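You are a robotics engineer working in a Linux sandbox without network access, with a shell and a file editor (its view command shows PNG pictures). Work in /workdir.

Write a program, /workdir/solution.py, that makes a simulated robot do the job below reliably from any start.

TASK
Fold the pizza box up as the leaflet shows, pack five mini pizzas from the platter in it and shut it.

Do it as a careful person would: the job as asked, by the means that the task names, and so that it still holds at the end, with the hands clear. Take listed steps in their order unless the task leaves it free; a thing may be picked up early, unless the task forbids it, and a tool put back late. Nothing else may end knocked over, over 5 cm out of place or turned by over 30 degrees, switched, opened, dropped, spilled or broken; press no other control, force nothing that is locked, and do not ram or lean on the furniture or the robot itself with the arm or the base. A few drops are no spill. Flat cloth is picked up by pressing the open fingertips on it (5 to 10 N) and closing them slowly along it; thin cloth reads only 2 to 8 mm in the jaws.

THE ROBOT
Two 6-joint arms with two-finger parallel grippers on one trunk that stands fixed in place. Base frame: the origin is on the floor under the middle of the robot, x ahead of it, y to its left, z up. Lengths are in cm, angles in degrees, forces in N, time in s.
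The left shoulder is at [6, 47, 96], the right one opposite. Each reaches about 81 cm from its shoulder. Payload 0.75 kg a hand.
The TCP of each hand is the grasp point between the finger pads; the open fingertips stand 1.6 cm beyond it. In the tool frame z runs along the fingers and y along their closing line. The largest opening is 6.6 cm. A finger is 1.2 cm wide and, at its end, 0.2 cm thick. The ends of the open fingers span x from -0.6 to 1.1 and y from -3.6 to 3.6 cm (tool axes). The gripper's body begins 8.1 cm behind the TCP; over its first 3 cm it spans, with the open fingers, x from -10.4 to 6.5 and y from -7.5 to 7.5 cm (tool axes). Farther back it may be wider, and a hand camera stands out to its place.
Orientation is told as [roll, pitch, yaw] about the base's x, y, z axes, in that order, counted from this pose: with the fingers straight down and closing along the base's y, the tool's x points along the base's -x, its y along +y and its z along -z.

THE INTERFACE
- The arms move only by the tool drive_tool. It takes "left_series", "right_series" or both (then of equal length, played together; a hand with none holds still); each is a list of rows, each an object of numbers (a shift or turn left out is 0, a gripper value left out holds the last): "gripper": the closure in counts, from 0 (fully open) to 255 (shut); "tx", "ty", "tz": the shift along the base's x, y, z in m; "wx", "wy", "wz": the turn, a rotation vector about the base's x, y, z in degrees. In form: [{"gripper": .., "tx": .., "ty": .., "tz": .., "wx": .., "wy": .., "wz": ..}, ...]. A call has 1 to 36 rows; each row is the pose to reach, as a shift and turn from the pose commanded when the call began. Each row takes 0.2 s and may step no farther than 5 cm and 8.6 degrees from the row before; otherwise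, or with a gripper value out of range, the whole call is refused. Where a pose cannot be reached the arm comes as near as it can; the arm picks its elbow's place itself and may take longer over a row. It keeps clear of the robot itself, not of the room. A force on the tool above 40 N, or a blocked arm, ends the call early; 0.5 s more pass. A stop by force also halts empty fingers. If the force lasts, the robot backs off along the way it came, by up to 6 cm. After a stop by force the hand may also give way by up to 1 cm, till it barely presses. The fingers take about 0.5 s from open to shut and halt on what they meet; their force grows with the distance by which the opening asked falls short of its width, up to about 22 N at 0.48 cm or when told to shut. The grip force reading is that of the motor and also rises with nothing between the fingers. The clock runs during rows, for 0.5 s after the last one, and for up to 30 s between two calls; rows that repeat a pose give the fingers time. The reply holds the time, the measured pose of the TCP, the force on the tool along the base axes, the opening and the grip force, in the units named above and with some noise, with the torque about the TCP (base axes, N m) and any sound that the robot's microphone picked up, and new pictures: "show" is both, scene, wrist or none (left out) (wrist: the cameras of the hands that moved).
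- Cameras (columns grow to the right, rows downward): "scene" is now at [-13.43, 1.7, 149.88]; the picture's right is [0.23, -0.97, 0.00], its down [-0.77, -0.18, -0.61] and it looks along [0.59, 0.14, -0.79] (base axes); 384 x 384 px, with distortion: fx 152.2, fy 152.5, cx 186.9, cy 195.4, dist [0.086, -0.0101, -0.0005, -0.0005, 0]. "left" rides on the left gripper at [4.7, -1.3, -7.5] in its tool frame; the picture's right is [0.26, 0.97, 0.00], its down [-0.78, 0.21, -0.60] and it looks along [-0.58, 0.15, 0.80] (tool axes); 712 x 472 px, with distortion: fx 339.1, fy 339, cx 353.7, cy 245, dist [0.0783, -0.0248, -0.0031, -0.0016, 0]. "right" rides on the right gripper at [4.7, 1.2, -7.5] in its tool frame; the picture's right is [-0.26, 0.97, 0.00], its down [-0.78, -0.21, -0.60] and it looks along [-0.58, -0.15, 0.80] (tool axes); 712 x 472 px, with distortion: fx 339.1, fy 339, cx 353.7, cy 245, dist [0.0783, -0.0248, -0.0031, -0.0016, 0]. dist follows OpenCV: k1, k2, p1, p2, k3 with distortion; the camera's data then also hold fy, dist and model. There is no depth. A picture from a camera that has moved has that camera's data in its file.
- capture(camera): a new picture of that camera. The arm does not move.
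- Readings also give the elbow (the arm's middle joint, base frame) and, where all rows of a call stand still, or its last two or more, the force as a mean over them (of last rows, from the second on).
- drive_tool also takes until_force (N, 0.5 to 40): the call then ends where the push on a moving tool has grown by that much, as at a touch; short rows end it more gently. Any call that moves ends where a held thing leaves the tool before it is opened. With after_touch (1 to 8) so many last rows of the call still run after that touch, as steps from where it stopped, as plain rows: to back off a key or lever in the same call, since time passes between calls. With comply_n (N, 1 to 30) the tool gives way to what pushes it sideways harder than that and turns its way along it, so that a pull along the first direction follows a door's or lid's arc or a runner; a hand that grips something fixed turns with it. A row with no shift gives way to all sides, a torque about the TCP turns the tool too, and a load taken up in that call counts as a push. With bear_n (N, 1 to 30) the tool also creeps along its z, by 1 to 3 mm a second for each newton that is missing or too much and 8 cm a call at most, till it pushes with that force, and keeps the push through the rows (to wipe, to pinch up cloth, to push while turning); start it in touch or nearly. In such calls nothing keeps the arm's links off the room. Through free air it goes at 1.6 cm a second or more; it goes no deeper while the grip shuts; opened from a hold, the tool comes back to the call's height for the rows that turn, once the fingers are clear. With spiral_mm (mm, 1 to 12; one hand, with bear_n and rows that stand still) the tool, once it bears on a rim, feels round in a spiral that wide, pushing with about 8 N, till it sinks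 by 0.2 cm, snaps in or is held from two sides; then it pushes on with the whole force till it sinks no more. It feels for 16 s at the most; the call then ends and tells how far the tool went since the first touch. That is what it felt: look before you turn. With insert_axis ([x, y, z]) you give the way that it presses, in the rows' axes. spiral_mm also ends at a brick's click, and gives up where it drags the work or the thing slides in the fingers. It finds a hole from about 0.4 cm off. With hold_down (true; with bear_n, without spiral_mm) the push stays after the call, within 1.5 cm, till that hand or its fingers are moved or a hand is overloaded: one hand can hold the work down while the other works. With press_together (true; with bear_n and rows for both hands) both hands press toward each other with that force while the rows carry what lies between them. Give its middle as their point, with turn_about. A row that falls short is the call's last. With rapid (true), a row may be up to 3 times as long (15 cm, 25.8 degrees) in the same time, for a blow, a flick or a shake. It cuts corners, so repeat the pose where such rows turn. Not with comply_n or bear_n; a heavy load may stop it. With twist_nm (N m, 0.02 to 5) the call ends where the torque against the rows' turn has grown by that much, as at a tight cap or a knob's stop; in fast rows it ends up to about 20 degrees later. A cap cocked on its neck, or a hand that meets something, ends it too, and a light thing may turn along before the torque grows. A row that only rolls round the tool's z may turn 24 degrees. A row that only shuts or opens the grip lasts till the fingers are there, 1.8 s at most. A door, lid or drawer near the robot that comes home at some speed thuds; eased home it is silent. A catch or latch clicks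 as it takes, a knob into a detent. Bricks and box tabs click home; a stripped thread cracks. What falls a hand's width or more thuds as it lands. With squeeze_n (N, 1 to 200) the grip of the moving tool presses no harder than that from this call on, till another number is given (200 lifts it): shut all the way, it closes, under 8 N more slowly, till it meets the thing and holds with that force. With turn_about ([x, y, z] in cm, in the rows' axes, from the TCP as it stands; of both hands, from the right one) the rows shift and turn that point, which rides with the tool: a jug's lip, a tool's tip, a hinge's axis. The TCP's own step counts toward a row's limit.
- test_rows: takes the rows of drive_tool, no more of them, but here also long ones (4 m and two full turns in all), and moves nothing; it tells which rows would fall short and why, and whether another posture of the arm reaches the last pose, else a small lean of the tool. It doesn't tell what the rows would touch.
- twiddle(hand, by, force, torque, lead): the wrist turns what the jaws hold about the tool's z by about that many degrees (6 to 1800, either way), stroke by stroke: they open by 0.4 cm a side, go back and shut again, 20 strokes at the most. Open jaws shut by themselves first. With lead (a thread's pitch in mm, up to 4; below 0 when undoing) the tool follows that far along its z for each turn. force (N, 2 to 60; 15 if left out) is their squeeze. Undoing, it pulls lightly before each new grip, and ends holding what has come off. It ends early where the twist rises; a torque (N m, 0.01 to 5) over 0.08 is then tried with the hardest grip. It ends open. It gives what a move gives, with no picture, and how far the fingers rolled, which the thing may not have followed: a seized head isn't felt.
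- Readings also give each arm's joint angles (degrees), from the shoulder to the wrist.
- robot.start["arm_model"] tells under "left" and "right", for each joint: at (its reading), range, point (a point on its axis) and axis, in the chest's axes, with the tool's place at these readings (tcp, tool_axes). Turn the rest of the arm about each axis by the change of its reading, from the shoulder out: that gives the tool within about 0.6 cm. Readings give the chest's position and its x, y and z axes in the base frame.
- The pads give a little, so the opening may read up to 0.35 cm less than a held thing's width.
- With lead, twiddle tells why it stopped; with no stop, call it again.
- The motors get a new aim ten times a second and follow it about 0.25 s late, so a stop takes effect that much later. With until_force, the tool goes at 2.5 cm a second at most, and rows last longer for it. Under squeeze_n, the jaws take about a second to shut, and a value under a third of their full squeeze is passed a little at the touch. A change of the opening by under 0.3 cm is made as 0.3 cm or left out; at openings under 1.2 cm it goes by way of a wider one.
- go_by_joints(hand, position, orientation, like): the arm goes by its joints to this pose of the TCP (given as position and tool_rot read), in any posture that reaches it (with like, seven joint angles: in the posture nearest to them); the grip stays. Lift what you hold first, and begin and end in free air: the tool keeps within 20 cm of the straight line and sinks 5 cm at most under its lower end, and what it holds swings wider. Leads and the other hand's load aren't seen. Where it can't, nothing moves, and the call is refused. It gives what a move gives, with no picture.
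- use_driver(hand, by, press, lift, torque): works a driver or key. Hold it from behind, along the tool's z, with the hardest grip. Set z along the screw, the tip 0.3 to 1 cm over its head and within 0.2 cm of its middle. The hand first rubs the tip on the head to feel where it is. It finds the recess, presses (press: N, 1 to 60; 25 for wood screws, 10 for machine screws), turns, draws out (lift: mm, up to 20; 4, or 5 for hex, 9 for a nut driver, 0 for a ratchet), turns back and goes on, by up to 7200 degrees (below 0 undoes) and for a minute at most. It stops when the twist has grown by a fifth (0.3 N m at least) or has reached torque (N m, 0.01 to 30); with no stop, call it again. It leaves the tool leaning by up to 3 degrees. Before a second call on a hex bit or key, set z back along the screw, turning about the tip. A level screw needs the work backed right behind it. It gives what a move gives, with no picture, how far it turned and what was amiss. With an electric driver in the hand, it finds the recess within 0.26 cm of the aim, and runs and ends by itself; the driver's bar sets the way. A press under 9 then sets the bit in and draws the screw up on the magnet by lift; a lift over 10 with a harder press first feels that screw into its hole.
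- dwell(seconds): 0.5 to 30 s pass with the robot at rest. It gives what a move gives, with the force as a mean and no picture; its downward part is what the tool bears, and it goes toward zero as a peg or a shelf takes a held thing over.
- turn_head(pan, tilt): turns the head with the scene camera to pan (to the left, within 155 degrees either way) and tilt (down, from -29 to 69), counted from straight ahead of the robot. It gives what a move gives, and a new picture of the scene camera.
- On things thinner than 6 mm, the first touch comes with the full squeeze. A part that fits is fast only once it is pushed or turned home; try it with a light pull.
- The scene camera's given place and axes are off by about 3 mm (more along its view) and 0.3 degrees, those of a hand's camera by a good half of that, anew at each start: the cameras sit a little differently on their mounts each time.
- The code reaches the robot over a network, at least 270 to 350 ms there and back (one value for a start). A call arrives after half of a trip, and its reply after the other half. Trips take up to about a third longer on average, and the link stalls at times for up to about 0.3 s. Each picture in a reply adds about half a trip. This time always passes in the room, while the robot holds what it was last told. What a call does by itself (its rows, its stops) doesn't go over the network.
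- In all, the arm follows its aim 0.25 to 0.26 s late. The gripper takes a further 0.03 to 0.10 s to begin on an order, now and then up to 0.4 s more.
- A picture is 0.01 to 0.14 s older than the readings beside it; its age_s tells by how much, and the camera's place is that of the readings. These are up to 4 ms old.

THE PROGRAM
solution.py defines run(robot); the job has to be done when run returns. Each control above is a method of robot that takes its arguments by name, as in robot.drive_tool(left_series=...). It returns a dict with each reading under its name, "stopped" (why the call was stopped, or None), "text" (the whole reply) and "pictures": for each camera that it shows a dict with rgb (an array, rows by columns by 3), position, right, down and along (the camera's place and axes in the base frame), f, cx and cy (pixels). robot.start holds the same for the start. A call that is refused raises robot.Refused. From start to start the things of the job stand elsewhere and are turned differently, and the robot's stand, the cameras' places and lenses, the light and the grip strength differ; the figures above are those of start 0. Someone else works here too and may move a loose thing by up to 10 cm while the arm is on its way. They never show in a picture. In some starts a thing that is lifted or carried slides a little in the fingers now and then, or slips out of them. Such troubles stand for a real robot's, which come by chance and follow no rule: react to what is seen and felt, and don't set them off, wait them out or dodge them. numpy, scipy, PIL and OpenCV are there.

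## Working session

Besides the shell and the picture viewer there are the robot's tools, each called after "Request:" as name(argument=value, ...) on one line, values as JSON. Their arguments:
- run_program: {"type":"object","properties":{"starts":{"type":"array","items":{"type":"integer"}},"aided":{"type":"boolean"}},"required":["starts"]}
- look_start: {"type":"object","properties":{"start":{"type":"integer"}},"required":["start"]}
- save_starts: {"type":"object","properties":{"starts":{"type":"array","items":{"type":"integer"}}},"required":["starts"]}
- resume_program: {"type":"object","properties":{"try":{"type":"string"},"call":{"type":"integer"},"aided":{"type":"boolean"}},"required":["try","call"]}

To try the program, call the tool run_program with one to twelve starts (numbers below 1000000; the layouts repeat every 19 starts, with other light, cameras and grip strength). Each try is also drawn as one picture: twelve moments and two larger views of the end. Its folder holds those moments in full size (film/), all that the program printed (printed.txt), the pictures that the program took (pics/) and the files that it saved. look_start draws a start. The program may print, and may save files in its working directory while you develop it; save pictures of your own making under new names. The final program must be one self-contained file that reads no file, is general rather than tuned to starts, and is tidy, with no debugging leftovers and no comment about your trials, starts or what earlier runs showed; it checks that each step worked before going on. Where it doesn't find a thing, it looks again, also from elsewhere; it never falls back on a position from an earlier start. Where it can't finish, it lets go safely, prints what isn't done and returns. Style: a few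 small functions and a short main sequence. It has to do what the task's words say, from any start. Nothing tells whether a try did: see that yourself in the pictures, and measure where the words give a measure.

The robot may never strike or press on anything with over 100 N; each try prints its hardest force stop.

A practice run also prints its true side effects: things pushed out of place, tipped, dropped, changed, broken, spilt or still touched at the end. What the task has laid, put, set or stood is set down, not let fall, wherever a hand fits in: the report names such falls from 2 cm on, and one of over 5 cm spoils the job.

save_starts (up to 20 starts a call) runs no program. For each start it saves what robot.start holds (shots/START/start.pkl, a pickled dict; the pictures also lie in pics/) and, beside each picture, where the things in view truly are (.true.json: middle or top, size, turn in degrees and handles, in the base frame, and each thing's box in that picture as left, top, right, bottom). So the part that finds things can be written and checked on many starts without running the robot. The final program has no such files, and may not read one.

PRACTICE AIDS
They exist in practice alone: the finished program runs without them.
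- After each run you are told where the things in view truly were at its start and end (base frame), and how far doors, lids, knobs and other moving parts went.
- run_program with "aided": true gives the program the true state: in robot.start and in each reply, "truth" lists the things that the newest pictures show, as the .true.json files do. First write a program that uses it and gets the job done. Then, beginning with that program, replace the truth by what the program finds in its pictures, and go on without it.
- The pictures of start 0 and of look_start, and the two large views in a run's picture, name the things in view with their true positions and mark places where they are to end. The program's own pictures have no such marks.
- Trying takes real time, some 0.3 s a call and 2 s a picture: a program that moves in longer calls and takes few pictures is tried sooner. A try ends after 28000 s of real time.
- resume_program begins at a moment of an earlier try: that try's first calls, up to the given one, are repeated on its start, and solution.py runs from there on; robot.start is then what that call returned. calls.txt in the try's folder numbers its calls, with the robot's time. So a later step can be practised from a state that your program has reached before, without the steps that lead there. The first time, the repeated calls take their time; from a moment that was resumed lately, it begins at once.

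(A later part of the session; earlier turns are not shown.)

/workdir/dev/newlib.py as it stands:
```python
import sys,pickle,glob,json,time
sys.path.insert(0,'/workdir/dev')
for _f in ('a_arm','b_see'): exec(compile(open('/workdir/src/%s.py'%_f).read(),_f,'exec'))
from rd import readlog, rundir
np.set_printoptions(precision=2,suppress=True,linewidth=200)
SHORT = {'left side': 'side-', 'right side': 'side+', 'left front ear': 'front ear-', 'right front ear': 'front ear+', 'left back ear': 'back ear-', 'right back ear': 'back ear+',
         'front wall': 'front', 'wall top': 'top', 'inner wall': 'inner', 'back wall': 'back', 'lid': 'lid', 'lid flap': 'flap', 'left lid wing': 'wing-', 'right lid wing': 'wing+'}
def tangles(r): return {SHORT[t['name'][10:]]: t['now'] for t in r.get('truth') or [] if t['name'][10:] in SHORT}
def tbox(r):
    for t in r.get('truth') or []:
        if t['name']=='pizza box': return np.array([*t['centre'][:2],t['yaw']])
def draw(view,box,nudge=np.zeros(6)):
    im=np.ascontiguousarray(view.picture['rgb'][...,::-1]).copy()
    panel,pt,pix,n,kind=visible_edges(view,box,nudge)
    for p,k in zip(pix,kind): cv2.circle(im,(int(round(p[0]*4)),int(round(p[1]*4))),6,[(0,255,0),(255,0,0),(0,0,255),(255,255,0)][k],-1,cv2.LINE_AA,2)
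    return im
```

```bash
cd /workdir; cat src/d_bench.py src/e_job.py
```

```text
# ---------------------------------------------------------------- the robot at the table

HEAD_AIMS = (5, 55), (-20, 58), (30, 58)
MIDDLE = np.array([0, 8.0, 0])
NEAREST_X, FARTHEST_X = 27, 64
SHOVES = ('flap', (13.15, 28, 0), np.array([0, -12.0, 0])), ('front', (9.25, -18.3, 0), np.array([0, 24.0, 0]))


class Bench:
    """Does movements, and keeps its idea of the box up to date."""

    def __init__(self, robot):
        self.robot, self.rig = robot, Rig(robot)
        self.left, self.right = self.rig.arms
        self.box, self.home, self.guesses = Box([40, 10, TABLE], 0), None, [{}]
        self.todo = {arm: [] for arm in self.rig.arms}

    def azimuth(self, arm, point):
        """The direction from a shoulder to a point, both in the box's axes."""
        return heading(point - self.box.local(arm.shoulder))

    def plan(self, arm, stages):
        p, axes, gap, _ = self.box.hand(stages[0][0][0])
        plans, row = [], (arm.solve(p, axes), gap, NO_PUSH)
        for poses, step, turn, options in stages:
            plans.append((arm.line(row, map(self.box.hand, poses), step, turn), options))
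            row = plans[-1][0][-1]
        return plans

    def begin(self, arm, movements):
        """Fly to the start of the first of these movements that the arm can follow to its end."""
        self.finish(arm)
        for stages in movements:
            try:
                self.todo[arm] = self.plan(arm, stages)
            except OutOfReach:
                continue
            return self.rig.fly(arm, *self.todo[arm][0][0][0][:2])
        raise OutOfReach("out of the %s hand's reach" % arm.name)

    def go_on(self, arm, count=1):
        """Play the next stages of the arm's movement."""
        for _ in range(count):
            plan, options = self.todo[arm].pop(0)
            reply = self.rig.play(arm, plan, **options)
        return reply

    def go_until(self, arm, done):
        """Play no more stages than it takes, and then the last one."""
        for _ in self.todo[arm][:-1]:
            if not done():
                self.go_on(arm)
        del self.todo[arm][:-1]
        self.finish(arm)

    def finish(self, arm):
        return self.go_on(arm, len(self.todo[arm])) if self.todo[arm] else None

    def do(self, arm, movements):
        self.begin(arm, movements)
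        return self.finish(arm)

    def hold(self, arm, v, force, tilt):
        """Hold the base down with one hand, until that hand is given something else to do."""
        point = np.array([0, v, CARD])
        if not self.todo[arm]:
            self.begin(arm, (pressing(point, pointing(self.azimuth(arm, point) + 10 * arm.sign, tilt + more), force) for more in (0, 5, 10, 15)))
            self.go_on(arm)

    def park(self, *arms):
        for arm in arms:
            self.finish(arm)
            q = arm.solve(np.array([30, -32 * arm.sign, 102]), DOWN)
            if np.abs(q - arm.goal).max() > 0.1 or arm.adrift:
                self.rig.fly(arm, q, OPEN)

    def let_go(self):
        """Give up the present movements: open both hands and lift them straight up."""
        for arm in self.rig.arms:
            self.todo[arm], (p, axes) = [], arm.pose(arm.goal)
            lifts = [0.3] * 4 + list(steps(0.3, max(TABLE + 15 - p[2], 1), 3))
            for count in range(len(lifts), 0, -1):
                try:
                    plan = arm.line((arm.goal, OPEN, NO_PUSH), [(p + UP * h, axes, OPEN, NO_PUSH) for h in lifts[:count]], 1.5)
                    self.rig.play(arm, plan, squeeze_n=200)
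                    break
                except Trouble:
                    continue

    def photograph(self, arm, poses):
        """A picture of the hand camera from the first of these poses that the arm reaches."""
        return self.do(arm, ([stage(p, show='wrist')] for p in poses))['pictures'][arm.name]

    def view(self, arm, target, distance, tilt=20, swing=0):
        """A view of a point of the box, just ahead of the fingertips."""
        azimuth = self.azimuth(arm, target) + swing
        picture = self.photograph(arm, (pose(target, pointing(azimuth, tilt + more), [-2, 0, distance], OPEN) for more in (0, 10, 20, -10)))
        return View(picture, *arm.camera(picture, arm.q))

    def overview(self, attempt=0):
        """A view of the whole table from the head."""
        pan, tilt = HEAD_AIMS[attempt % len(HEAD_AIMS)]
        picture = self.robot.turn_head(pan=pan, tilt=tilt)['pictures']['scene']
        return View(picture, *camera_of(picture))

    def expect(self, *guesses):
        """Note how creases may be after the next movement: each guess gives for some a likely, lowest and highest angle."""
        self.guesses = guesses

    def guessed(self, guess):
        return self.box.but(angles={name: likely for name, (likely, _, _) in guess.items()})

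    def look(self, arm, target, distance=18, tilt=20):
        """Measure the box's place, and the creases that may have moved, with a hand camera."""
        for farther, swing in ((0, 0), (6, -20 * arm.sign), (4, 20 * arm.sign)):
            view = self.view(arm, np.array(target, float), distance + farther, tilt, swing)
            fit = max((track(view, self.guessed(guess), {name: angles[1:] for name, angles in guess.items()}) for guess in self.guesses),
                      key=lambda fit: fit.count)
            if fit.good:
                self.box, self.guesses = fit.box, [{}]
                return view
        raise Trouble('the box is not where it was')

    def search(self, turn, within):
        """Find the box roughly with the head camera, turned and shifted by no more than this."""
        self.park(*self.rig.arms)
        for attempt in range(len(HEAD_AIMS)):
            view = self.overview(attempt)
            box = find_box(view, self.guessed(self.guesses[0]), self.box.yaw + np.arange(-turn, turn, 3), within)
            if box:
                self.box = Box(box.place, box.yaw, self.box.angles)
                return view
        raise Trouble('the box is nowhere to be seen')

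    def off_home(self):
        """The shift, in the box's axes, and the turn that would bring the box to its place."""
        return flat(self.box.local(self.home.world(MIDDLE)) - MIDDLE), wrapped(self.home.yaw - self.box.yaw)

    def at_home(self, distance, angle):
        shift, turn = self.off_home()
        return np.linalg.norm(shift) <= distance and abs(turn) <= angle

    def slide(self, shift):
        """Shift the box with a hand that presses on its base."""
        arm, other = self.rig.arms[::1 if self.box.angles['back'] < 8 else -1]
        spot = np.array([0, 1.0 if arm is self.left else -2.0, 0])
        azimuth = self.azimuth(arm, spot + shift / 2)
        self.park(other)
        self.do(arm, (dragging([spot, spot + shift * 1.15], pointing(azimuth, tilt)) for tilt in (12, 20, 28, 35)))
        self.box = self.box.but(self.box.axes @ shift)
        self.look(arm, spot, 22)

    def swing(self, turn):
        """Turn the box by shoving one of its ends sideways; gives whether a hand had room for that."""
        for name, edge, pivot in SHOVES:
            side = np.sign(turn * (edge[1] - pivot[1]))
            edge = np.array(edge) * [side, 1, 1]
            points = [edge + ACROSS * side * 1.8] + [pivot + rz(np.radians(a)) @ (edge - pivot) for a in np.linspace(0, turn, 5)]
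            places = self.box.world(points)
            if self.box.angles[name] < 10 and NEAREST_X < places[:, 0].min() and places[:, 0].max() < FARTHEST_X:
                arm, other = sorted(self.rig.arms, key=lambda arm: np.linalg.norm(places[0] - arm.shoulder))
                azimuth = self.azimuth(arm, np.mean(points, 0))
                self.park(other)
                self.do(arm, (shoving(points, pointing(azimuth, tilt)) for tilt in (5, 15, 25, 35)))
                self.box = self.box.but(self.box.axes @ (pivot - rz(np.radians(turn)) @ pivot), turn)
                self.look(arm, MIDDLE, 22)
                return True
        return False

    def nudge_home(self, angle):
        shift, turn = self.off_home()
        if abs(turn) <= angle or np.linalg.norm(shift) > 6 or not self.swing(np.clip(turn, -16, 16)):
            self.slide(shift)

    def move_box(self, home, distance, angle):
        """Give the box a new place and bring it there."""
        self.home = home
        self.insist('slide the box into place', lambda: self.at_home(distance, angle), lambda _: self.nudge_home(angle), 10, False)

    def insist(self, aim, done, action, tries=4, at_home=True):
        """Repeat an action till it has had its effect. A box that has strayed is slid back first; after trouble it is sought anew."""
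        for attempt in range(tries):
            if done():
                return
            try:
                if at_home and not self.at_home(3, 12):
                    self.move_box(self.home, 1.5, 12)
                    self.park(*self.rig.arms)
                action(attempt)
            except Trouble as trouble:
                print('Trying again to %s: %s' % (aim, trouble))
                self.let_go()
                self.search(45, 16)
                self.look(self.left, MIDDLE / 2, 24)
                self.park(self.left)
        if not done():
            raise Trouble('could not ' + aim)


# ---------------------------------------------------------------- getting ready

SHOTS = (0, 14, 19, 15, 0), (6, 8, 14, 10, 60), (-6, 6, 14, 20, -50), (3, 2, 9, 35, 15), (2, 10, 12, 5, 110), (-3, 10, 16, 25, -20)
WORK_X, PACK_X = 41.5, 39.5
SINK = 0.04


def take_shots(bench, arm):
    """Pictures of the flat blank with the wrist in many postures."""
    shots, end = [], np.sign(bench.box.local(arm.shoulder)[1])
    for u, v, height, tilt, roll in SHOTS:
        point = np.array([u, v * end, height])
        axes = (pointing(bench.azimuth(arm, point), tilt + more, -roll * arm.sign) for more in (0, 10, 20, 30))
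        try:
            picture = bench.photograph(arm, (pose(point, a, np.zeros(3), OPEN) for a in axes))
        except OutOfReach:
            continue
        shots.append((arm, arm.q, picture))
        arm.learn_softness()
    bench.park(arm)
    return shots


def touch_blank(bench, arm):
    """The arm's readings with its fingertips on the flat blank."""
    point = np.array([0, 13 * np.sign(bench.box.local(arm.shoulder)[1]), 0])
    bench.begin(arm, (pressing(point, pointing(bench.azimuth(arm, point), tilt), 8) for tilt in (5, 15, 25, 35)))
    bench.go_on(arm)
    touch = arm, arm.q
    bench.park(arm)
    return touch


def fit_arms(arms, sights, touches, box):
    """Set the arms' errors so that all sights and touches of the box agree; gives the box and each sight's misfit."""
    def placed(x):
        return Box(box.place + x[:3], box.yaw + x[3])

    def misfits(x):
        moved = placed(x)
        for arm, error in zip(arms, x[4:].reshape(len(arms), -1)):
            arm.error = error
        for arm, q, picture, fit in sights:
            axes, eye = arm.camera(picture, q)
            turn = rotvec(box.axes @ moved.axes.T @ axes @ fit.view.axes.T)
            spread = fit.covariance[:6, :6] + np.diag([np.radians(0.08)] * 3 + [0.04] * 3) ** 2
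            yield np.linalg.solve(np.linalg.cholesky(spread), np.r_[turn, box.world(moved.local(eye)) - fit.view.eye] - fit.nudge)
        for p, axes in (arm.pose(q) for arm, q in touches):
            yield [(moved.local(p + axes @ lowest(axes, 0))[2] - CARD + SINK) / 0.04]

    size = np.r_[2, 2, 0.4, 6, np.tile(ERROR_SIZE, len(arms))]
    best = least_squares(lambda x: np.concatenate([*misfits(x), x / size]), np.zeros(len(size)), loss='soft_l1', f_scale=2.5,
                         x_scale=size, max_nfev=25).x
    return placed(best), [np.sqrt(np.mean(np.square(miss))) for miss in misfits(best)]


def calibrate(bench, arms):
    """Learn how far the hands truly are from their readings, with the blank as a target."""
    for _ in range(3):
        shots = [shot for arm in arms for shot in take_shots(bench, arm)]
        for camera, reaches in (((4, 1.5), (50, 30, 16, 8, 5, 4)), ((2, 1), (24, 12, 6, 4))):
            sights = [(arm, q, picture, Fit(View(picture, *arm.camera(picture, q)), bench.box, camera, (0.001, 0.001), {}, reaches))
                      for arm, q, picture in shots]
            sights, target = [sight for sight in sights if sight[3].count >= 30], bench.box
            bench.box, misfit = fit_arms(arms, sights, [], target)
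        if all(sum(sight[0] is arm and miss < 2 for sight, miss in zip(sights, misfit)) >= 5 for arm in arms):
            bench.box, _ = fit_arms(arms, sights, [touch_blank(bench, arm) for arm in arms], target)
            return
        bench.search(45, 16)
    raise Trouble('could not get a steady sight of the blank')


def free_place(view, box, x, front, first_y):
    """A square pose of the box, as near to the right hand as the platter allows; front is how far its end reaches."""
    cells = np.dstack([GRID, np.full(GRID.shape[:2], box.place[2])])[card_map(view) > 0]
    others = cells[~covers(box, view.eye, cells, 2.5)]
    for y in np.arange(first_y, first_y + 12):
        ahead = others - [x, y, 0]
        if np.sum((np.abs(ahead[:, 0]) < 12) & (ahead[:, 1] > -front - 3) & (ahead[:, 1] < 0)) < 6:
            break
    return Box([x, y, box.place[2]], 0, box.angles)


def lay_out(bench):
    """Find the blank and lay it where both hands can work on it."""
    view = bench.search(180, 60)
    goal = free_place(view, bench.box, WORK_X, 20.2, 6)
    calibrate(bench, bench.rig.arms)
    bench.move_box(goal, 1, 3)
    bench.park(*bench.rig.arms)
# ---------------------------------------------------------------- the job

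SIDES = {'-': -1, '+': 1}
SPOTS = [(3.9, 4.8), (-3.9, 4.8), (0, 0.1), (3.9, -4.6), (-3.9, -4.6)]
PIZZAS, PIZZA_HEIGHT, PLATTER_HEIGHT = 5, 1.55, 1.2
ROLLED = {'front': 90, 'top': 80, 'inner': 99, 'side-': 90, 'side+': 90, 'front ear-': 90, 'front ear+': 90}
SPRUNG = {'front': (52, 20, 80), 'top': (57, 10, 80), 'side-': (74, 60, 92), 'side+': (74, 60, 92), 'inner': (40, 0, 70),
          'front ear-': (74, 50, 100), 'front ear+': (74, 50, 100)}


def leans(best):
    return best + np.array([0, 8, -8, 16, -16, 24, 32])


def middle_of(bench, name):
    return bench.box.point(name, flat(OUTLINES[NAMES.index(name)].mean(0)))


def nick(bench, arm, name, *also):
    """Leave a flat flap standing a little off the table; also names a crease that may share the bend."""
    def once(attempt):
        bench.begin(arm, (nicking(name, lean, (10, 12, 9)[attempt % 3]) for lean in (0, 4, -4, 10, -10)))
        bench.go_on(arm, 3)
        held = arm.width > arm.gap + 0.4
        bench.expect({name: (12, 7, 25) if held else (0, -3, 20), **{other: (3 * held, -2, 10) for other in also}})
        bench.look(arm, flap(name)[0])

    bench.insist('lift the edge of the ' + name, lambda: bench.box.angles[name] >= 6.5, once, 9)


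def curl(bench, arm, name, least, top, lean):
    """Curl a flap, again and again, till it rests at least so far up."""
    def once(_):
        angle = bench.box.angles[name]
        rest = spring_back(curl_path(FLAPS[name][2], angle, top)[1][-1][2])
        bench.expect({name: (rest, angle - 6, rest + 20)})
        bench.do(arm, (curling(name, angle, top, lean) for lean in leans(lean)))
        bench.look(arm, flap(name)[0])

    nick(bench, arm, name)
    bench.insist('fold the ' + name, lambda: bench.box.angles[name] >= least, once, 4 + least // 20)


def raise_sides(bench):
    def push_over(name, lean, attempt):
        angle = bench.box.angles[name]
        bench.hold(bench.right, -7, 24, 38)
        bench.expect({name: (73, angle - 4, 95)})
        bench.do(bench.left, (stroking(name, angle, 153 + 3 * attempt, lean) for lean in leans(lean)))
        bench.box = bench.box.but(angles={ear + name[-1]: -7 for ear in ('front ear', 'back ear')})
        bench.look(bench.left, flap(name)[0])

    nick(bench, bench.right, 'inner', 'top')
    bench.park(bench.right)
    for name in ('side-', 'side+'):
        nick(bench, bench.left, name)
    for name, lean in (('side-', 20), ('side+', 25)):
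        bench.insist('raise the ' + name, lambda: bench.box.angles[name] >= 66, lambda attempt: push_over(name, lean, attempt))


def tuck_ears(bench):
    def tuck(arm, holder, name, end, top, lean):
        angle, wall, side = bench.box.angles[name], bench.box.angles['side' + name[-1]], SIDES[name[-1]]
        bench.hold(*holder)
        bench.expect({name: (spring_back(top), angle - 6, 110)})
        bench.do(arm, (tucking_ear(side, end, wall, angle, top, lean) for lean in leans(lean)))
        bench.look(arm, (side * 7, end * 7, 2), 16, 12)

    for name, lean in (('back ear+', 20), ('back ear-', 10)):
        bench.insist('tuck the ' + name, lambda: bench.box.angles[name] >= 86,
                     lambda _: tuck(bench.left, (bench.right, -7, 20, 38), name, 1, 178, lean))
    bench.park(bench.left, bench.right)
    for name, lean in (('front ear-', 15), ('front ear+', 30)):
        bench.insist('tuck the ' + name, lambda: bench.box.angles[name] >= 62,
                     lambda attempt: tuck(bench.right, (bench.left, 5, 18, 30), name, -1, 145 + 8 * attempt, lean))


def raise_front(bench):
    def push_over(_):
        bench.hold(bench.left, 5, 18, 30)
        edge = bench.box.point('inner', [0, -20.2, 0]) - flap('front')[0]
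        bench.expect({'front': (40, bench.box.angles['front'] - 4, 70)})
        bench.do(bench.right, (stroking('front', heading([-edge[1], edge[2]]), 90, lean, 20, 6, 0.5) for lean in leans(0)))
        bench.look(bench.right, (0, -12, 2), 20, 0)

    bench.insist('raise the front wall', lambda: bench.box.angles['front'] >= 25, push_over, 6)


def roll_front(bench):
    """Roll the inner wall over the front ears. The left hand holds first one side upright, then the other, so that their ears get caught."""
    def clamp(side):
        bench.begin(bench.left, (clamping(side, lean) for lean in leans(25)))
        bench.go_on(bench.left)

    def roll(_):
        angles, bench.rig.heard = bench.box.angles, ''
        bench.expect(SPRUNG)
        clamp(1)
        bench.begin(bench.right, (rolling(angles['front'] - 3, angles['top'] + angles['inner'], lean) + seating(lean + 7) for lean in leans(5)))
        bench.go_on(bench.right, 2)
        clamp(-1)
        bench.go_until(bench.right, lambda: 'click' in bench.rig.heard)
        bench.park(bench.left)
        rolled = {name: (angle, angle - 2, angle + 2) for name, angle in ROLLED.items()}
        bench.expect(*[rolled] + [SPRUNG] * ('click' not in bench.rig.heard))
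        bench.look(bench.right, (0, -6, 2), 18, 12)

    bench.insist('roll the front wall', lambda: bench.box.angles['front'] > 82 and bench.box.angles['inner'] > 80, roll)
    bench.park(bench.right)


def raise_lid(bench):
    """Fold the lid's wings and flap while it still lies flat, and bring it up. The flap is left springy: that will hold the lid shut."""
    def lift(_):
        bench.hold(bench.right, -4, 15, 25)
        angle = bench.box.angles['back']
        bench.expect({'back': (21, angle - 4, 50)})
        bench.do(bench.left, (raising_lid(angle, lean) for lean in leans(0)))
        bench.look(bench.left, (0, 20, 4), 24)

    curl(bench, bench.left, 'wing+', 88, 178, -15)
    curl(bench, bench.left, 'flap', 45, 105, 5)
    curl(bench, bench.left, 'wing-', 88, 178, 5)
    bench.insist('raise the lid', lambda: bench.box.angles['back'] >= 12, lift)
    bench.park(*bench.rig.arms)


def pizzas_in_box(bench):
    view = bench.look(bench.right, (0, 0, 0), 20, 10)
    found = [bench.box.local(p) for p in find_pizzas(view, bench.box.world([0, 0, CARD + PIZZA_HEIGHT]), 14)]
    return [p for p in found if np.abs(p[:2]).max() < 8.5]


def free_spot(packed):
    """The next place in the box with room for a pizza and the fingers."""
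    def room(spot):
        return min([0.3] + [np.linalg.norm(p[:2] - spot - [du, 0]) - need for p in packed for du, need in ((0, 5.4), (-3.1, 3), (3.1, 3))])

    others = [(u, v) for v in np.linspace(5.2, -4.8, 21) for u in np.linspace(4.4, -4.4, 23)]
    return np.array([*max(SPOTS + others, key=room), CARD + PIZZA_HEIGHT / 2])


def next_pizza(bench):
    """The rough place, in the box's axes, of the nearest pizza that is not yet packed."""
    middle = np.array([42, -18, bench.box.place[2] + PLATTER_HEIGHT + PIZZA_HEIGHT])
    for attempt in range(5):
        if attempt == 1:
            bench.park(bench.right)
        view = bench.overview(attempt) if attempt < 3 else bench.view(bench.right, np.array([0, -20.0 * (attempt - 2), 0]), 30, 5)
        found = [p for p in map(bench.box.local, find_pizzas(view, middle, 36)) if np.abs(p[:2]).max() > 11]
        if found:
            return min(found, key=np.linalg.norm) - UP * PIZZA_HEIGHT / 2
    raise Trouble('no more pizzas to be seen')


def close_sight(bench, source, movements):
    """Hover over a pizza and see where its middle truly is: on the platter, or lower down on the table."""
    arm = bench.right
    bench.begin(arm, movements)
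    hover, bench.todo[arm] = bench.todo[arm][0][0][:1], []
    picture = bench.rig.play(arm, hover, show='wrist')['pictures'][arm.name]
    view, rough = View(picture, *arm.camera(picture, arm.q)), bench.box.world(source)
    for place in sorted(find_pizzas(view, rough + UP * PIZZA_HEIGHT / 2, 12), key=lambda p: np.linalg.norm(p - rough))[:1]:
        ring = place[:2] + 3.6 * np.array([[cos_sin(a) for a in range(0, 360, 10)]])
        tan, _, clear = view.from_above(view.layers, bench.box.place[2] + PLATTER_HEIGHT, ring)[0].T
        top = bench.box.place[2] + PIZZA_HEIGHT + PLATTER_HEIGHT * (np.median(tan[clear > 0.5]) > view.grey + 0.06)
        place = view.eye + (place - view.eye) * (top - view.eye[2]) / (place[2] - view.eye[2])
        exact = sauce_centre(view, place)
        return bench.box.local(place if exact is None else exact) - UP * PIZZA_HEIGHT / 2, exact is not None
    return next_pizza(bench), False


def pack_one(bench, target):
    def movements():
        for tilt in (10, 15, 20, 25, 30, 35):
            yield moving_pizza(source, pointing(bench.azimuth(arm, source) + 20, tilt), target, pointing(82, tilt))

    arm, source = bench.right, next_pizza(bench)
    for _ in range(5):
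        aimed, (source, exact) = source, close_sight(bench, source, movements())
        if exact and np.linalg.norm(source - aimed) < 1.5:
            break
    else:
        raise Trouble('no clear sight of a pizza')
    bench.begin(arm, movements())
    for count in (2, 1):
        bench.go_on(arm, count)
        if arm.width < 3.5:
            print('The pizza is not in the fingers.')
            return bench.let_go()
    bench.finish(arm)


def pack(bench):
    def one_more(_):
        packed[:] = pizzas_in_box(bench)
        if len(packed) < PIZZAS:
            pack_one(bench, free_spot(packed))

    packed = []
    bench.move_box(free_place(bench.overview(), bench.box, PACK_X, 10.5, -1), 1.5, 14)
    bench.insist('pack all the pizzas', lambda: len(packed) >= PIZZAS, one_more, 14, False)


def shut(bench):
    left, right = bench.rig.arms

    def lid_guess(back, lid):
        return {'back': (back, back - 8, back + 8), 'lid': (lid, lid - 12, lid + 12)}

    def once(_):
        angles = bench.box.angles
        bench.begin(right, (pressing(np.array([0, -9.9, WALL]), pointing(85 - more, 42), 10, FORWARD * 10 + UP * 4) for more in (0, 10, 20)))
        bench.go_on(right)
        bench.expect(lid_guess(88, 70), lid_guess(50, 40), lid_guess(21, 0))
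        bench.begin(left, (swinging_lid(angles['back'], angles['lid'], azimuth) for azimuth in (-75, -65, -55)))
        bench.go_on(left)
        bench.finish(right)
        bench.go_on(left)
        bench.look(right, (0, -10, 4), 16, 40)
        angles = bench.box.angles
        bench.expect(lid_guess(88, 92), lid_guess(54, 57), lid_guess(70, 70))
        bench.begin(right, (tucking_flap(angles['back'] + angles['lid'], angles['flap'], lean) for lean in leans(3)))
        bench.go_on(right)
        bench.begin(left, (backing(azimuth) for azimuth in (-80, -65)))
        bench.go_on(left)
        bench.do(right, (pressing(np.array([0, -7, WALL]), pointing(70, tilt), 5) for tilt in (30, 36)))
        bench.park(left)
        bench.box = bench.box.but(angles={'flap': 86})
        bench.look(right, (0, -6, 4), 20, 35)
        if not is_shut():
            bench.box = bench.box.but(angles={'flap': 55})

    def is_shut():
        return bench.box.angles['back'] + bench.box.angles['lid'] > 174

    bench.insist('shut the lid', is_shut, once, 4, False)


STEPS = lay_out, raise_sides, tuck_ears, raise_front, roll_front, raise_lid, pack, shut


def run(robot):
    bench, left_to_do = Bench(robot), list(STEPS)
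    try:
        while left_to_do:
            left_to_do[0](bench)
            del left_to_do[0]
        bench.park(*bench.rig.arms)
    except (Trouble, robot.Refused) as trouble:
        print('Stopped: %s. Not done: %s.' % (trouble, ', '.join(step.__name__.replace('_', ' ') for step in left_to_do) or 'clearing the hands'))
        bench.let_go()
```

```bash
cd /workdir; cat dev/d.sh dev/mk.sh; dev/d.sh 051_start2 | grep -vE "misfit|left \[|right \[" | tail -60 | cut -c1-260
```

```text
#!/bin/bash
# compact dev.txt: dev/d.sh RUNDIR-prefix [sed range]
for f in /workdir/runs/$1*/dev.txt; do echo "--- $(basename $(dirname $f))"; sed -n "${2:-1,\$}p" $f | sed -E 's/ \(the readings are.*//; s/the force on the tool passed its limit at/F>/; s/stopped in //; s/Trying again to/RETRY/; s/ [0-9]+s / /; s/err //; s/ 0\./ ./g; s/-0\./-./g' | cut -c1-150; done
#!/bin/bash
# dev/mk.sh [UNTIL-step|-] [run call step]   |  dev/mk.sh plain
cd /workdir
cat src/[a-e]_*.py > solution.py
[ "$1" = plain ] && exit
U=None; [ -n "$1" ] && [ "$1" != - ] && U="'$1'"
R=None; [ -n "$2" ] && R="('$(ls -d /workdir/runs/$2* | tail -1)', $3, '$4')"
{ echo; cat dev/logrobot.py; echo "LIMIT, UNTIL, RESUME = ${LIMIT:-4500}, $U, $R"; cat dev/harness.py; [ -n "$EXTRA" ] && cat $EXTRA; } >> solution.py
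python3 -c "import solution" && echo built
--- 051_start2
== lay_out at #0
#5 search (36.5 11.0 -24) .20 -.60 -1.0  | 
#39 calibrated z 74.05 (36.9 11.3 -24) .58 -.33 -.5  | 
#44 swing (33.4 12.3 -8) .64 -.39 -.6 [101 .84] | 
#50 slide (40.9 5.7 -4) .53 -.43 -.4 [109 .89] | 
#55 swing (40.0 5.7 1) .53 -.44 -.3 [118 .79] | 
#61 slide (40.9 5.7 1) .46 -.36 -.1 [104 .83] | 
== raise_sides at #62
#69 once (40.9 5.7 1) .50 -.42 -.1 [89 .67] | top -3/4 inner 6/-1
#76 once (40.9 5.7 1) .51 -.45 -.0 [88 .62] | top -2/5 inner 7/-1
#84 once (41.0 5.8 1) .57 -.44 -.0 [114 .81] | side- -0/0
#91 once (40.9 5.7 1) .61 -.36 -.2 [112 .81] | side- -0/0
#98 once (40.9 5.8 1) .54 -.35 -.3 [113 .80] | side- -0/0
#105 once (40.9 5.8 1) .58 -.34 -.4 [111 .80] | side- -0/1
#112 once (40.8 5.7 0) .44 -.39 -.6 [107 .70] | side- 15/14
#119 once (40.8 5.7 0) .48 -.35 -.9 [60 .67] | side+ 16/14
#127 push_over (40.8 5.7 0) .37 -.37 .4 [73 .49] | top -2/5 inner 7/-1 side- 77/75
#133 push_over (40.4 5.9 2) .41 -.29 -.4 [40 .67] | top -2/5 inner 7/-1 side+ 70/71 fe+ -7/-1 be+ -7/-1
== tuck_ears at #133
#139 tuck (40.5 5.9 2) .48 -.31 -.2 [67 .75] | top -2/5 inner 7/-1 fe+ -7/-1 be+ 91/91
#147 tuck (40.5 5.9 2) .47 -.32 -.2 [72 .24][101 .69] | top -2/5 inner 7/-1 be- 83/92 fe+ -7/-1
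#155 tuck (40.5 5.8 2) .48 -.35 -.2 [76 .30][101 .70] | top -2/5 inner 7/-1 be- 87/96 fe+ -7/-1
#168 tuck (40.5 5.9 2) .48 -.41 .1 [84 .26][110 .56] | top -2/5 fe- 74/73 be- 87/96
#174 tuck (40.6 6.0 2) .61 -.22 .0 [60 .76] | top -2/5 be- 87/96 fe+ 89/75
== raise_front at #174
#182 push_over (40.7 6.1 2) .69 -.20 -.2 [77 .21][57 .69] | front 40/38 top -2/7 side- 77/70 be- 87/96 fe+ 89/75
== roll_front at #182
  #208  heard: click, click
#212 roll (40.3 6.0 -0) .40 -.22 -.1 [96 .71] | front 88/90 top 78/80 inner 99/99 side- 90/92 fe- 90/90 be- 87/96 side+ 88/89 fe+ 90/90
== raise_lid at #213
#222 once (40.5 5.7 0) .57 -.50 .2 [59 .34][79 .78] | be- 87/96 wing+ 1/0
#229 once (40.5 5.7 0) .69 -.49 .4 [57 .36] | be- 87/96 wing+ 1/0
#236 once (40.5 5.7 1) .65 -.49 -.5 [59 .36] | be- 87/96 wing+ 2/0
#243 once (40.4 5.7 1) .70 -.48 -.4 [57 .37] | be- 87/96 wing+ 2/0
#250 once (40.4 5.7 1) .66 -.48 -.3 [60 .35] | be- 87/96 wing+ 1/0
#259 once (40.3 5.7 1) .59 -.46 -.2 [58 .33][82 .80] | be- 87/96 wing+ 1/0
#268 once (40.3 5.7 1) .68 -.46 -.1 [55 .29][82 .83] | be- 87/96 wing+ 1/0
#277 once (40.3 5.7 1) .68 -.47 -.0 [57 .34][81 .82] | be- 87/96 wing+ 1/0
#286 once (40.2 5.7 1) .61 -.47 -.0 [57 .32][84 .82] | be- 87/96 wing+ 1/0
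Stopped: could not lift the edge of the wing+. Not done: raise lid, pack, shut.
END [39.6  6.2  1. ] lid 0 wing- 0 flap 0 wing+ 0 back -0 be- 96 be+ 90 side- 92
```

```bash
cd /workdir; dev/d.sh 051_start13 | grep -vE "misfit|left \[|right \[" | cut -c1-200;  dev/d.sh 051_start6 | grep -vE "misfit|left \[|right \[" | cut -c1-200; cat dev/t_calls.py; cat dev/x_lib.py
```

```text
--- 051_start13
== lay_out at #0
#5 search (40.5 10.5 18) -.10 .70 .0  | 
#39 calibrated z 73.88 (40.6 10.5 18) .02 .73 .5  | 
#46 swing (33.8 10.2 2) -.19 .74 1.4 [116 .34][127 .65] | 
#53 slide (42.1 5.6 5) .09 .70 .4 [104 .73] | 
#59 swing (39.6 5.6 -0) -.03 .63 .8 [121 .54] | 
#66 slide (41.2 5.6 0) .17 .68 1.2 [108 .82] | 
== raise_sides at #67
#74 once (41.2 5.5 0) .20 .63 1.1 [103 .69] | top -2/3 inner 7/0
#82 once (41.0 5.5 0) .15 .70 1.2 [113 .72] | side- -1/0
#89 once (41.1 5.5 0) .16 .68 1.1 [110 .70] | side- -3/3
#96 once (40.9 5.5 -0) .09 .71 .8 [105 .77] | side- 15/16
#105 once (40.8 5.5 -0) .15 .73 .7 [56 .32][86 .67] | side+ 15/15
#113 push_over (40.9 5.5 -0) .12 .72 .8 [83 .46] | top -2/3 inner 7/0 side- 75/75 fe- -7/-12 be- -7/-12
#121 push_over (40.5 5.7 2) .21 .72 .5 [41 .18][77 .40] | top -2/3 inner 7/0 fe- -7/-12 side+ 71/71 fe+ -7/-1 be+ -7/-1
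== tuck_ears at #121
#127 tuck (40.5 5.7 2) .23 .74 .7 [67 .68] | top -2/3 inner 7/1 fe- -7/-12 fe+ -7/-1 be+ 90/91
#135 tuck (40.5 5.6 2) .22 .62 .6 [70 .23][90 .43] | top -2/3 inner 7/1 fe- -7/-12 be- 95/90 fe+ -7/-1
#148 tuck (40.2 5.8 2) -.10 .77 .7 [95 .32][114 .49] | top -2/3 fe- 73/73 be- 95/90
#154 tuck (40.4 5.7 2) .06 .70 .9 [56 .49] | top -2/3 be- 95/90 fe+ 75/72
== raise_front at #154
#160 push_over (40.1 5.8 2) -.16 .79 .9 [67 .68] | front 40/38 be- 95/90
== roll_front at #160
#192 roll (39.6 5.1 -0) -.20 .67 .7 [48 .01][98 .16][13 .04][50 .54] | front 68/24 top 62/4 inner 54/2 side- 76/76 fe- 74/73 be- 95/90 side+ 67/71 fe+
#223 roll (39.4 5.3 -1) -.18 1.00 .2 [38 .00][89 .23][18 .03][49 .38] | front 81/13 top 46/4 inner 50/2 side- 78/76 fe- 74/73 be- 95/90 side+ 67/71 fe
#256 roll (39.4 5.3 -1) .02 1.00 1.2 [40 .01][92 .09][24 .03][56 .31][71 .01][130 .26] | front 81/13 top 46/4 inner 50/2 side- 78/76 fe- 74/73 side+ 6
RETRY roll the front wall: the box is not where it was
#260 search (40.0 4.5 -1) .60 .20 1.2  | front 81/? top 46/4 inner 50/2 side- 78/? fe- 74/? be- 95/90 side+ 67/? fe+ 76/?
#262 roll_front (39.5 5.0 -1) .08 .71 .9 [31 .05][82 .61] | front 48/? top 56/? inner 40/? side- 78/76 fe- 78/73 be- 95/90 side+ 69/71 fe+ 76/?
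#296 roll (39.5 5.0 -1) -.02 .51 .9 [41 .01][90 .22][22 .02][56 .11][76 .01][135 .27] | front 48/12 top 56/4 inner 40/2 side- 78/76 fe- 78/73 side+ 69
RETRY roll the front wall: the box is not where it was
#300 search (40.0 4.5 -1) .50 .00 .9  | front 48/? top 56/4 inner 40/2 side- 78/? fe- 78/? be- 95/90 side+ 69/? fe+ 76/?
#302 roll_front (39.5 5.2 -1) .01 .74 .6 [30 .05][79 .57] | front 48/? top 56/? inner 40/? side- 78/76 fe- 78/73 be- 95/90 side+ 69/71 fe+ 75/?
Stopped: could not roll the front wall. Not done: roll front, raise lid, pack, shut.
END [39.5  4.5 -2. ] wing- 0 lid 0 be- 90 flap 0 back -0 inner 2 be+ 91 wing+ 0 top 4
--- 051_start6
== lay_out at #0
#5 search (47.0 15.5 -12) .40 .30 .0  | 
#39 calibrated z 74.12 (46.9 15.3 -12) .18 .02 -.5  | 
#45 slide (42.3 9.3 -14) .33 -.08 -.1 [96 .71] | 
#50 swing (39.5 9.6 1) .18 -.07 -.3 [98 .47] | 
#56 slide (41.6 7.2 2) .28 -.12 -.4 [109 .73] | 
== raise_sides at #57
#64 once (41.7 7.3 2) .31 .02 -.5 [107 .76] | top -3/2 inner 6/-1
#71 once (41.8 7.4 2) .38 .06 -.3 [104 .65] | top -2/4 inner 7/-1
#79 once (41.7 7.1 2) .20 -.19 -.2 [114 .80] | side- 14/14
#86 once (41.6 7.4 2) .19 .14 -.5 [54 .48] | side+ 16/14
#94 push_over (41.7 7.1 2) .21 -.15 -.5 [96 .64] | top -2/4 inner 7/-1 side- 76/75
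#100 push_over (41.2 7.7 3) .07 .23 -.9 [42 .67] | top -2/4 inner 7/-1 side+ 68/71 fe+ -7/-1 be+ -7/-1
== tuck_ears at #100
#106 tuck (41.3 7.5 4) .24 .02 -.4 [61 .61] | top -2/4 inner 7/-1 fe+ -7/-1 be+ 89/92
#114 tuck (41.3 7.3 4) .18 -.16 -.4 [73 .34][100 .63] | top -2/4 inner 7/-1 be- 99/90 fe+ -7/-1
#127 tuck (41.2 7.5 3) -.00 .09 -.7 [92 .21][104 .53] | top -2/4 fe- 72/72 be- 99/90
#135 tuck (41.2 7.5 4) -.04 .11 -.1 [39 .34][46 .40] | be- 99/90 fe+ 74/72
== raise_front at #135
#143 push_over (41.3 7.6 3) .15 .21 -.5 [78 .22][58 .61] | front 39/38 side- 76/70 be- 99/90
== roll_front at #143
#173 roll (41.3 7.4 3) .16 -.01 -.0 [73 .09][114 .73] | front 49/52 top 62/47 inner 34/61 side- 81/81 fe- 74/80 be- 99/90 side+ 81/81 fe+ 74/80
  #188 row 12 (right hand): the held thing left the tool; the commanded pose is now the measured one
#205 roll (41.1 8.0 1) .46 -.03 .5 [37 .00][90 .72] | front 62/13 top 62/55 inner 62/60 side- 73/75 fe- 74/72 be- 99/90 side+ 64/55 fe+ 71/72
#234 roll (41.0 6.5 0) .13 .21 -.7 [41 .01][113 .70] | front 20/13 top 36/52 inner 65/58 side- 77/75 fe- 74/72 be- 99/87 side+ 66/69 fe+ 74/72
#267 roll (41.0 6.5 0) .63 .41 1.3 [40 .00][90 .17][8 .00][47 .33][63 .00][120 .26] | front 20/7 top 36/65 inner 65/87 side- 77/78 fe- 74/85 be- 99/87
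RETRY roll the front wall: the box is not where it was
#271 search (41.5 6.0 0) 1.10 -.10 1.3  | front 20/? top 36/? inner 65/? side- 77/78 fe- 74/? be- 99/87 side+ 66/? fe+ 74/?
#275 roll_front (40.8 6.1 -1) .38 -.04 -.2 [29 .02][83 .30][49 .08][111 .76] | front 58/? top 58/? inner 48/87 side- 90/78 fe- 93/85 be- 99/87 side+ 5
Stopped: could not roll the front wall. Not done: roll front, raise lid, pack, shut.
END [40.4  6.1 -1. ] wing- 0 be- 87 lid -0 flap 0 back -0 be+ 91 wing+ 0 side- 78
from newlib import *
L=readlog(sys.argv[1],False); a,b=int(sys.argv[2]),int(sys.argv[3]); keys=sys.argv[4].split(',') if len(sys.argv)>4 else []
import os
base=int(os.environ.get('BASE',0))
sts=sorted(glob.glob(rundir(sys.argv[1])+'/st_*.pkl'))
for e in L[a-base:b-base+1]:
    n=e['n']+base; r=e['rep']
    if 'left_position' not in r: print(n,e['name']); continue
    S=pickle.load(open(([s for s in sts if int(s[-7:-4])<n] or sts)[-1],'rb')); box=Box(*S['boxes'][0]); out=''
    for i,h in enumerate(('left','right')):
        if h+'_series' in e['kw']:
            arm=Arm(h,r); arm.error=S['arms'][i]['error']; p,R=arm.pose(arm.q); w=r[h+'_grip_width']
            tips=[box.local(p+R@np.array([0.3,s*w/2,TIP])) for s in (-1,1)]
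            out+='%s %d rows tips %s %s F%s w%.2f/%.0f '%(h[0],len(e['kw'][h+'_series']),tips[0],tips[1],np.round(np.array(r[h+'_ft_force'])@box.axes),w,r[h+'_finger_force'])
    t=tangles(r); tb=tbox(r)
    print(n,e['name'][:5],out,' '.join('%s %.0f'%(k,t[k]) for k in keys if k in t),'' if tb is None else tb,r['stopped'] or '')
def probe(bench, arm, what, keys, reply):
    T = reply.get('truth') or []; a = {SHORT[t['name'][10:]]: t['now'] for t in T if t['name'][10:] in SHORT}
    b = [np.array([*t['centre'][:2], t['yaw']]) for t in T if t['name'] == 'pizza box']
    p, R = arm.pose(arm.q); w = arm.width; pg, Rg = arm.pose(arm.goal)
    tips = [bench.box.local(p + R @ np.array([0.3, s * w / 2, TIP])) for s in (-1, 1)]
    print(what, *tips, 'e', (p + R[:, 2] * TIP - pg - Rg[:, 2] * TIP) @ bench.box.axes, np.round(np.degrees(rotvec(R @ Rg.T)) @ bench.box.axes, 1), 'F', np.round(np.array(reply[arm.name + '_ft_force']) @ bench.box.axes),
          'w %.2f/%.2f/%.0f' % (w, arm.gap, reply[arm.name + '_finger_force']), ' '.join('%s %.1f' % (_ab(k), a[k]) for k in keys if k in a), *b)
def stepwise(bench, arm, keys, chunk, stages=None):
    k = 0
    while bench.todo[arm]:
        plan, options = bench.todo[arm].pop(0)
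        n = chunk if stages is None or k in stages else len(plan)
        for i in range(0, len(plan), n):
            probe(bench, arm, '%d.%d' % (k, i), keys, bench.rig.play(arm, plan[i:i + n], **options))
        k += 1
```

```bash
cd /workdir/dev; python3 t_calls.py 051_start13 154 176 "front,top,inner,side+,side-" | cut -c1-230; echo; python3 t_calls.py 051_start6 143 172 "front,top,inner,side+,side-,front ear+,front ear-" | cut -c1-260
```

```text
154 drive r 1 rows tips [  5.83 -13.03  15.78] [ 1.06 -8.48 15.76] F[-3. -2. -2.] w6.59/0  front 0 top 3 side+ 71 side- 76 [40.3  5.   1. ] 
155 drive r 9 rows tips [  0.14 -20.91   7.39] [  0.11 -14.71   9.64] F[1. 1. 2.] w6.59/0  front 0 top 3 inner 1 side+ 71 side- 76 [40.3  5.   1. ] 
156 drive r 11 rows tips [ -0.16 -20.17   0.24] [ -0.11 -13.97   2.47] F[ -7. -12.   2.] w6.59/1  front 0 top 3 inner 1 side- 76 [40.3  5.   1. ] 
157 drive r 24 rows tips [ -0.08 -10.22   9.34] [-0.1  -4.05 11.66] F[-5. -8.  1.] w6.59/0  front 80 top 13 inner 10 side+ 67 side- 71 [40.3  5.   1. ] 
158 drive r 8 rows tips [ -0.07 -15.48  12.94] [-0.08 -9.28 15.18] F[ 0.  0. -4.] w6.59/0  front 38 top 6 inner 3 side+ 67 side- 71 [40.3  5.   1. ] 
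159 drive r 10 rows tips [  0.94 -16.05  20.46] [ -3.94 -11.61  20.45] F[-6. -8. -2.] w6.59/0  front 38 inner 3 side+ 67 side- 71 [40.3  5.   1. ] 
160 drive r 1 rows tips [  0.99 -16.03  20.42] [ -3.89 -11.61  20.41] F[-6. -8. -2.] w6.59/0  front 38 inner 3 side+ 67 side- 71 [40.3  5.   1. ] 
161 drive l 8 rows tips [0.57 4.5  8.55] [0.57 4.5  8.55] F[ 0. -1. -4.] w0.00/20  top 6 inner 3 side+ 67 side- 71 [40.3  5.   1. ] 
162 drive l 6 rows tips [8.12 4.25 7.87] [13.09  4.29  7.72] F[-8.  6.  0.] w4.97/0  front 38 top 6 inner 3 side+ 67 [40.3  5.   1. ] 
163 drive l 20 rows tips [9.57 4.16 1.29] [9.79 4.16 1.3 ] F[ 8. -5.  0.] w0.22/27  front 33 top 6 inner 3 side+ 90 [40.1  4.9  1. ] 
164 drive r 12 rows tips [  0.59 -22.28   6.54] [  0.59 -18.37   8.55] F[ 2. -0.  3.] w4.39/0  front 33 top 6 inner 3 side+ 91 [40.   4.9  1. ] 
165 drive r 17 rows tips [  0.22 -14.42   7.46] [  0.2  -10.53   9.48] F[-5. -6.  1.] w4.39/0  front 28 top 4 inner 2 side+ 91 [40.1  5.1  0. ] 
166 drive r 11 rows tips [ -0.05 -10.65   3.37] [-0.07 -6.26  5.55] F[-5. -4.  3.] w4.90/0  front 28 top 4 inner 2 side+ 91 side- 71 [40.1  5.1  1. ] 
167 drive l 9 rows tips [8.03 4.21 8.34] [13.03  4.2   8.17] F[ 1.  0. -5.] w5.00/0  front 28 top 4 inner 2 side+ 71 side- 71 [39.9  4.9  0. ] 
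168 drive l 8 rows tips [-13.03   4.08   7.74] [-8.03  4.09  7.89] F[ 5. -6. -2.] w5.00/0  front 28 top 4 inner 2 side+ 71 side- 71 [39.9  4.9  0. ] 
169 drive l 20 rows tips [-9.81  4.03  1.32] [-9.59  4.03  1.32] F[-4.  4.  6.] w0.22/27  front 17 top 4 inner 2 side+ 71 side- 88 [40.1  4.9  1. ] 
170 drive r 22 rows tips [  0.95 -11.23   1.17] [ 0.99 -7.85  2.02] F[-6. -7.  2.] w3.49/0  front 17 top 4 inner 2 side+ 71 side- 89 [40.1  4.9  1. ] 
171 drive r 32 rows tips [ 0.35 -9.46  2.75] [ 0.35 -9.46  2.75] F[ 7.  9. -3.] w0.00/21  front 17 top 4 inner 2 side+ 71 side- 89 [40.1  4.8  1. ] 
172 drive r 36 rows tips [ -0.46 -10.52   0.55] [ -0.46 -10.52   0.55] F[-1. -0.  2.] w0.00/21  front 17 top 4 inner 2 side+ 71 side- 90 [40.1  4.8  1. ] 
173 drive r 15 rows tips [ -0.47 -10.54   0.44] [ -0.47 -10.54   0.44] F[-4. -5.  4.] w0.00/21  front 18 top 4 inner 2 side+ 71 side- 90 [40.1  4.8  1. ] 
174 drive r 29 rows tips [ 0.38 -9.68  2.38] [ 0.38 -9.68  2.38] F[ 6.  9. -3.] w0.00/21  front 14 top 4 inner 2 side+ 71 side- 90 [40.   4.7  0. ] 
175 drive r 36 rows tips [ -0.24 -10.49   0.39] [ -0.24 -10.49   0.39] F[1. 1. 1.] w0.00/21  front 17 top 4 inner 2 side+ 71 side- 90 [40.   4.7  0. ] 
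176 drive r 15 rows tips [ -0.24 -10.48   0.35] [ -0.24 -10.48   0.35] F[-1. -2.  5.] w0.00/21  front 17 top 4 inner 2 side+ 71 side- 90 [40.   4.7  0. ] 

143 drive r 1 rows tips [ -0.72 -16.19  26.31] [ -3.57 -10.24  26.43] F[-5. -6. -3.] w6.60/0  front 38 side+ 67 side- 70 front ear+ 72 front ear- 72 [41.2  7.4  4. ] 
144 drive l 8 rows tips [0.16 4.4  8.55] [0.16 4.4  8.55] F[-0. -1. -5.] w0.00/26  front 38 top 6 side+ 67 side- 70 front ear+ 72 front ear- 72 [41.2  7.4  4. ] 
145 drive l 6 rows tips [8.03 4.23 7.91] [12.99  4.26  7.74] F[-7.  5.  0.] w4.97/0  front 38 top 6 side+ 67 side- 70 front ear+ 72 [41.2  7.4  4. ] 
146 drive l 20 rows tips [9.5  4.06 1.4 ] [9.7  4.06 1.41] F[ 8. -5. -0.] w0.20/33  front 32 top 6 side+ 91 side- 70 front ear+ 87 [41.   7.2  4. ] 
147 drive r 10 rows tips [  0.62 -22.53   6.42] [  0.58 -18.64   8.48] F[ 7.  4. -3.] w4.40/0  front 32 top 6 inner 1 side+ 91 front ear+ 88 front ear- 72 [41.   7.2  4. ] 
148 drive r 17 rows tips [  1.04 -14.73   7.92] [  1.05 -10.86  10.07] F[-4. -6.  5.] w4.42/0  front 74 top 14 inner 8 side+ 92 front ear+ 89 front ear- 83 [41.4  7.8  4. ] 
149 drive r 11 rows tips [  0.44 -10.36   4.3 ] [ 0.42 -6.02  6.68] F[-4. -4.  8.] w4.95/3  front 90 top 58 inner 13 side+ 92 side- 76 front ear+ 90 front ear- 113 [40.9  7.4  3. ] 
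150 drive l 9 rows tips [7.96 4.1  8.49] [13.    4.09  8.34] F[ 1. -1. -5.] w5.05/0  front 90 top 60 inner 13 side+ 88 side- 77 front ear+ 90 front ear- 114 [40.8  7.4  4. ] 
151 drive l 8 rows tips [-12.95   3.88   8.01] [-7.91  3.89  8.18] F[ 5. -6. -2.] w5.05/0  front 90 top 61 inner 13 side+ 88 side- 77 front ear+ 90 front ear- 114 [40.8  7.4  4. ] 
152 drive l 20 rows tips [-9.87  4.06  1.2 ] [-9.7   4.06  1.19] F[-4.  4.  8.] w0.17/33  front 90 top 65 inner 11 side+ 88 side- 92 front ear+ 90 front ear- 90 [40.9  7.4  3. ] 
153 drive r 22 rows tips [  1.17 -10.61   2.24] [ 1.22 -7.23  3.24] F[-4. -3.  8.] w3.52/1  front 87 top 88 inner 45 side+ 90 side- 92 front ear+ 89 front ear- 90 [41.   7.6  4. ] 
154 drive r 32 rows tips [  0.23 -10.29   2.06] [ 0.23 -9.49  2.07] F[ 8. 11. -8.] w0.80/33  front 90 top 65 inner 115 side+ 89 side- 92 front ear+ 90 front ear- 90 [41.   7.4  3. ] 
155 drive r 36 rows tips [  0.23 -10.4    1.9 ] [ 0.23 -9.52  1.92] F[ 2.  2. 14.] w0.88/10  front 90 top 70 inner 110 side+ 88 side- 92 front ear+ 90 front ear- 90 [41.   7.4  3. ] 
156 drive r 15 rows tips [  0.21 -10.39   1.77] [ 0.21 -9.51  1.79] F[ 1.  2. 13.] w0.88/10  front 90 top 70 inner 110 side+ 88 side- 92 front ear+ 90 front ear- 90 [41.   7.4  3. ] 
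157 drive r 29 rows tips [  0.28 -10.28   1.88] [ 0.27 -9.48  1.89] F[ 9. 11. -8.] w0.80/32  front 90 top 64 inner 116 side+ 88 side- 92 front ear+ 90 front ear- 90 [41.1  7.4  3. ] 
158 drive r 36 rows tips [  0.2  -10.39   1.6 ] [ 0.2  -9.51  1.62] F[-4. -4. 12.] w0.88/9  front 90 top 69 inner 111 side+ 88 side- 92 front ear+ 90 front ear- 90 [41.   7.4  3. ] 
159 drive r 15 rows tips [  0.19 -10.41   1.4 ] [ 0.2  -9.53  1.42] F[-1. -0. 12.] w0.88/9  front 90 top 70 inner 110 side+ 88 side- 92 front ear+ 90 front ear- 90 [41.   7.4  3. ] 
160 drive r 31 rows tips [  0.13 -10.41   2.09] [ 0.13 -9.61  2.09] F[  9.  13. -10.] w0.80/33  front 90 top 64 inner 116 side+ 88 side- 92 front ear+ 90 front ear- 90 [41.1  7.3  3. ] 
161 drive r 36 rows tips [ -0.16 -10.67   1.62] [-0.16 -9.79  1.62] F[-5. -5. 16.] w0.88/14  front 90 top 69 inner 111 side+ 88 side- 92 front ear+ 90 front ear- 90 [40.9  7.1  2. ] 
162 drive r 15 rows tips [ -0.16 -10.66   1.54] [-0.16 -9.78  1.54] F[-4. -4. 17.] w0.88/14  front 90 top 70 inner 110 side+ 88 side- 92 front ear+ 90 front ear- 90 [40.9  7.1  2. ] 
163 drive r 30 rows tips [  0.33 -10.41   1.71] [ 0.33 -9.56  1.72] F[ 9. 11. -9.] w0.85/22  front 90 top 66 inner 113 side+ 88 side- 92 front ear+ 90 front ear- 90 [41.1  7.3  3. ] 
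164 drive r 36 rows tips [  0.15 -10.57   1.57] [ 0.15 -9.72  1.59] F[-1. -1. 12.] w0.85/21  front 90 top 67 inner 113 side+ 88 side- 92 front ear+ 90 front ear- 90 [40.9  7.2  2. ] 
165 drive r 15 rows tips [  0.16 -10.56   1.57] [ 0.16 -9.71  1.58] F[-2. -3. 13.] w0.85/21  front 90 top 67 inner 113 side+ 88 side- 92 front ear+ 90 front ear- 90 [40.9  7.2  2. ] 
166 drive r 29 rows tips [  0.31 -10.38   1.87] [ 0.31 -9.58  1.88] F[ 9. 11. -8.] w0.80/33  front 90 top 64 inner 116 side+ 88 side- 92 front ear+ 90 front ear- 90 [41.1  7.3  3. ] 
167 drive r 36 rows tips [  0.24 -10.48   1.62] [ 0.24 -9.6   1.64] F[ 1. -1. 14.] w0.88/11  front 90 top 69 inner 111 side+ 88 side- 92 front ear+ 90 front ear- 90 [41.   7.3  3. ] 
168 drive r 15 rows tips [  0.18 -10.46   1.22] [ 0.18 -9.59  1.24] F[ 0.  1. 14.] w0.88/10  front 90 top 70 inner 110 side+ 88 side- 92 front ear+ 90 front ear- 90 [41.   7.3  3. ] 
169 drive r 12 rows tips [  0.38 -10.93   8.13] [ 0.35 -7.91  8.19] F[ 1.  1. -4.] w3.02/0  front 53 top 48 inner 62 side+ 82 side- 92 front ear+ 82 front ear- 89 [41.1  7.4  3. ] 
170 drive l 9 rows tips [-12.96   4.07   8.13] [-7.99  4.04  8.3 ] F[ 1.  0. -6.] w4.97/0  front 52 top 47 inner 61 side+ 81 side- 81 front ear+ 80 front ear- 80 [41.1  7.4  3. ] 
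171 drive l 19 rows tips [-10.26  21.77  26.28] [-9.88 28.34 26.27] F[ 0. -1. -4.] w6.58/0  front 52 top 47 inner 61 side+ 81 side- 81 front ear+ 80 front ear- 80 [41.1  7.4  3. ] 
172 drive r 9 rows tips [ -1.23 -12.53  17.62] [-6.33 -8.34 17.74] F[ 8.  9. -1.] w6.60/0  front 52 top 47 inner 61 side+ 81 side- 81 front ear+ 80 front ear- 80 [41.1  7.4  3. ] 
```

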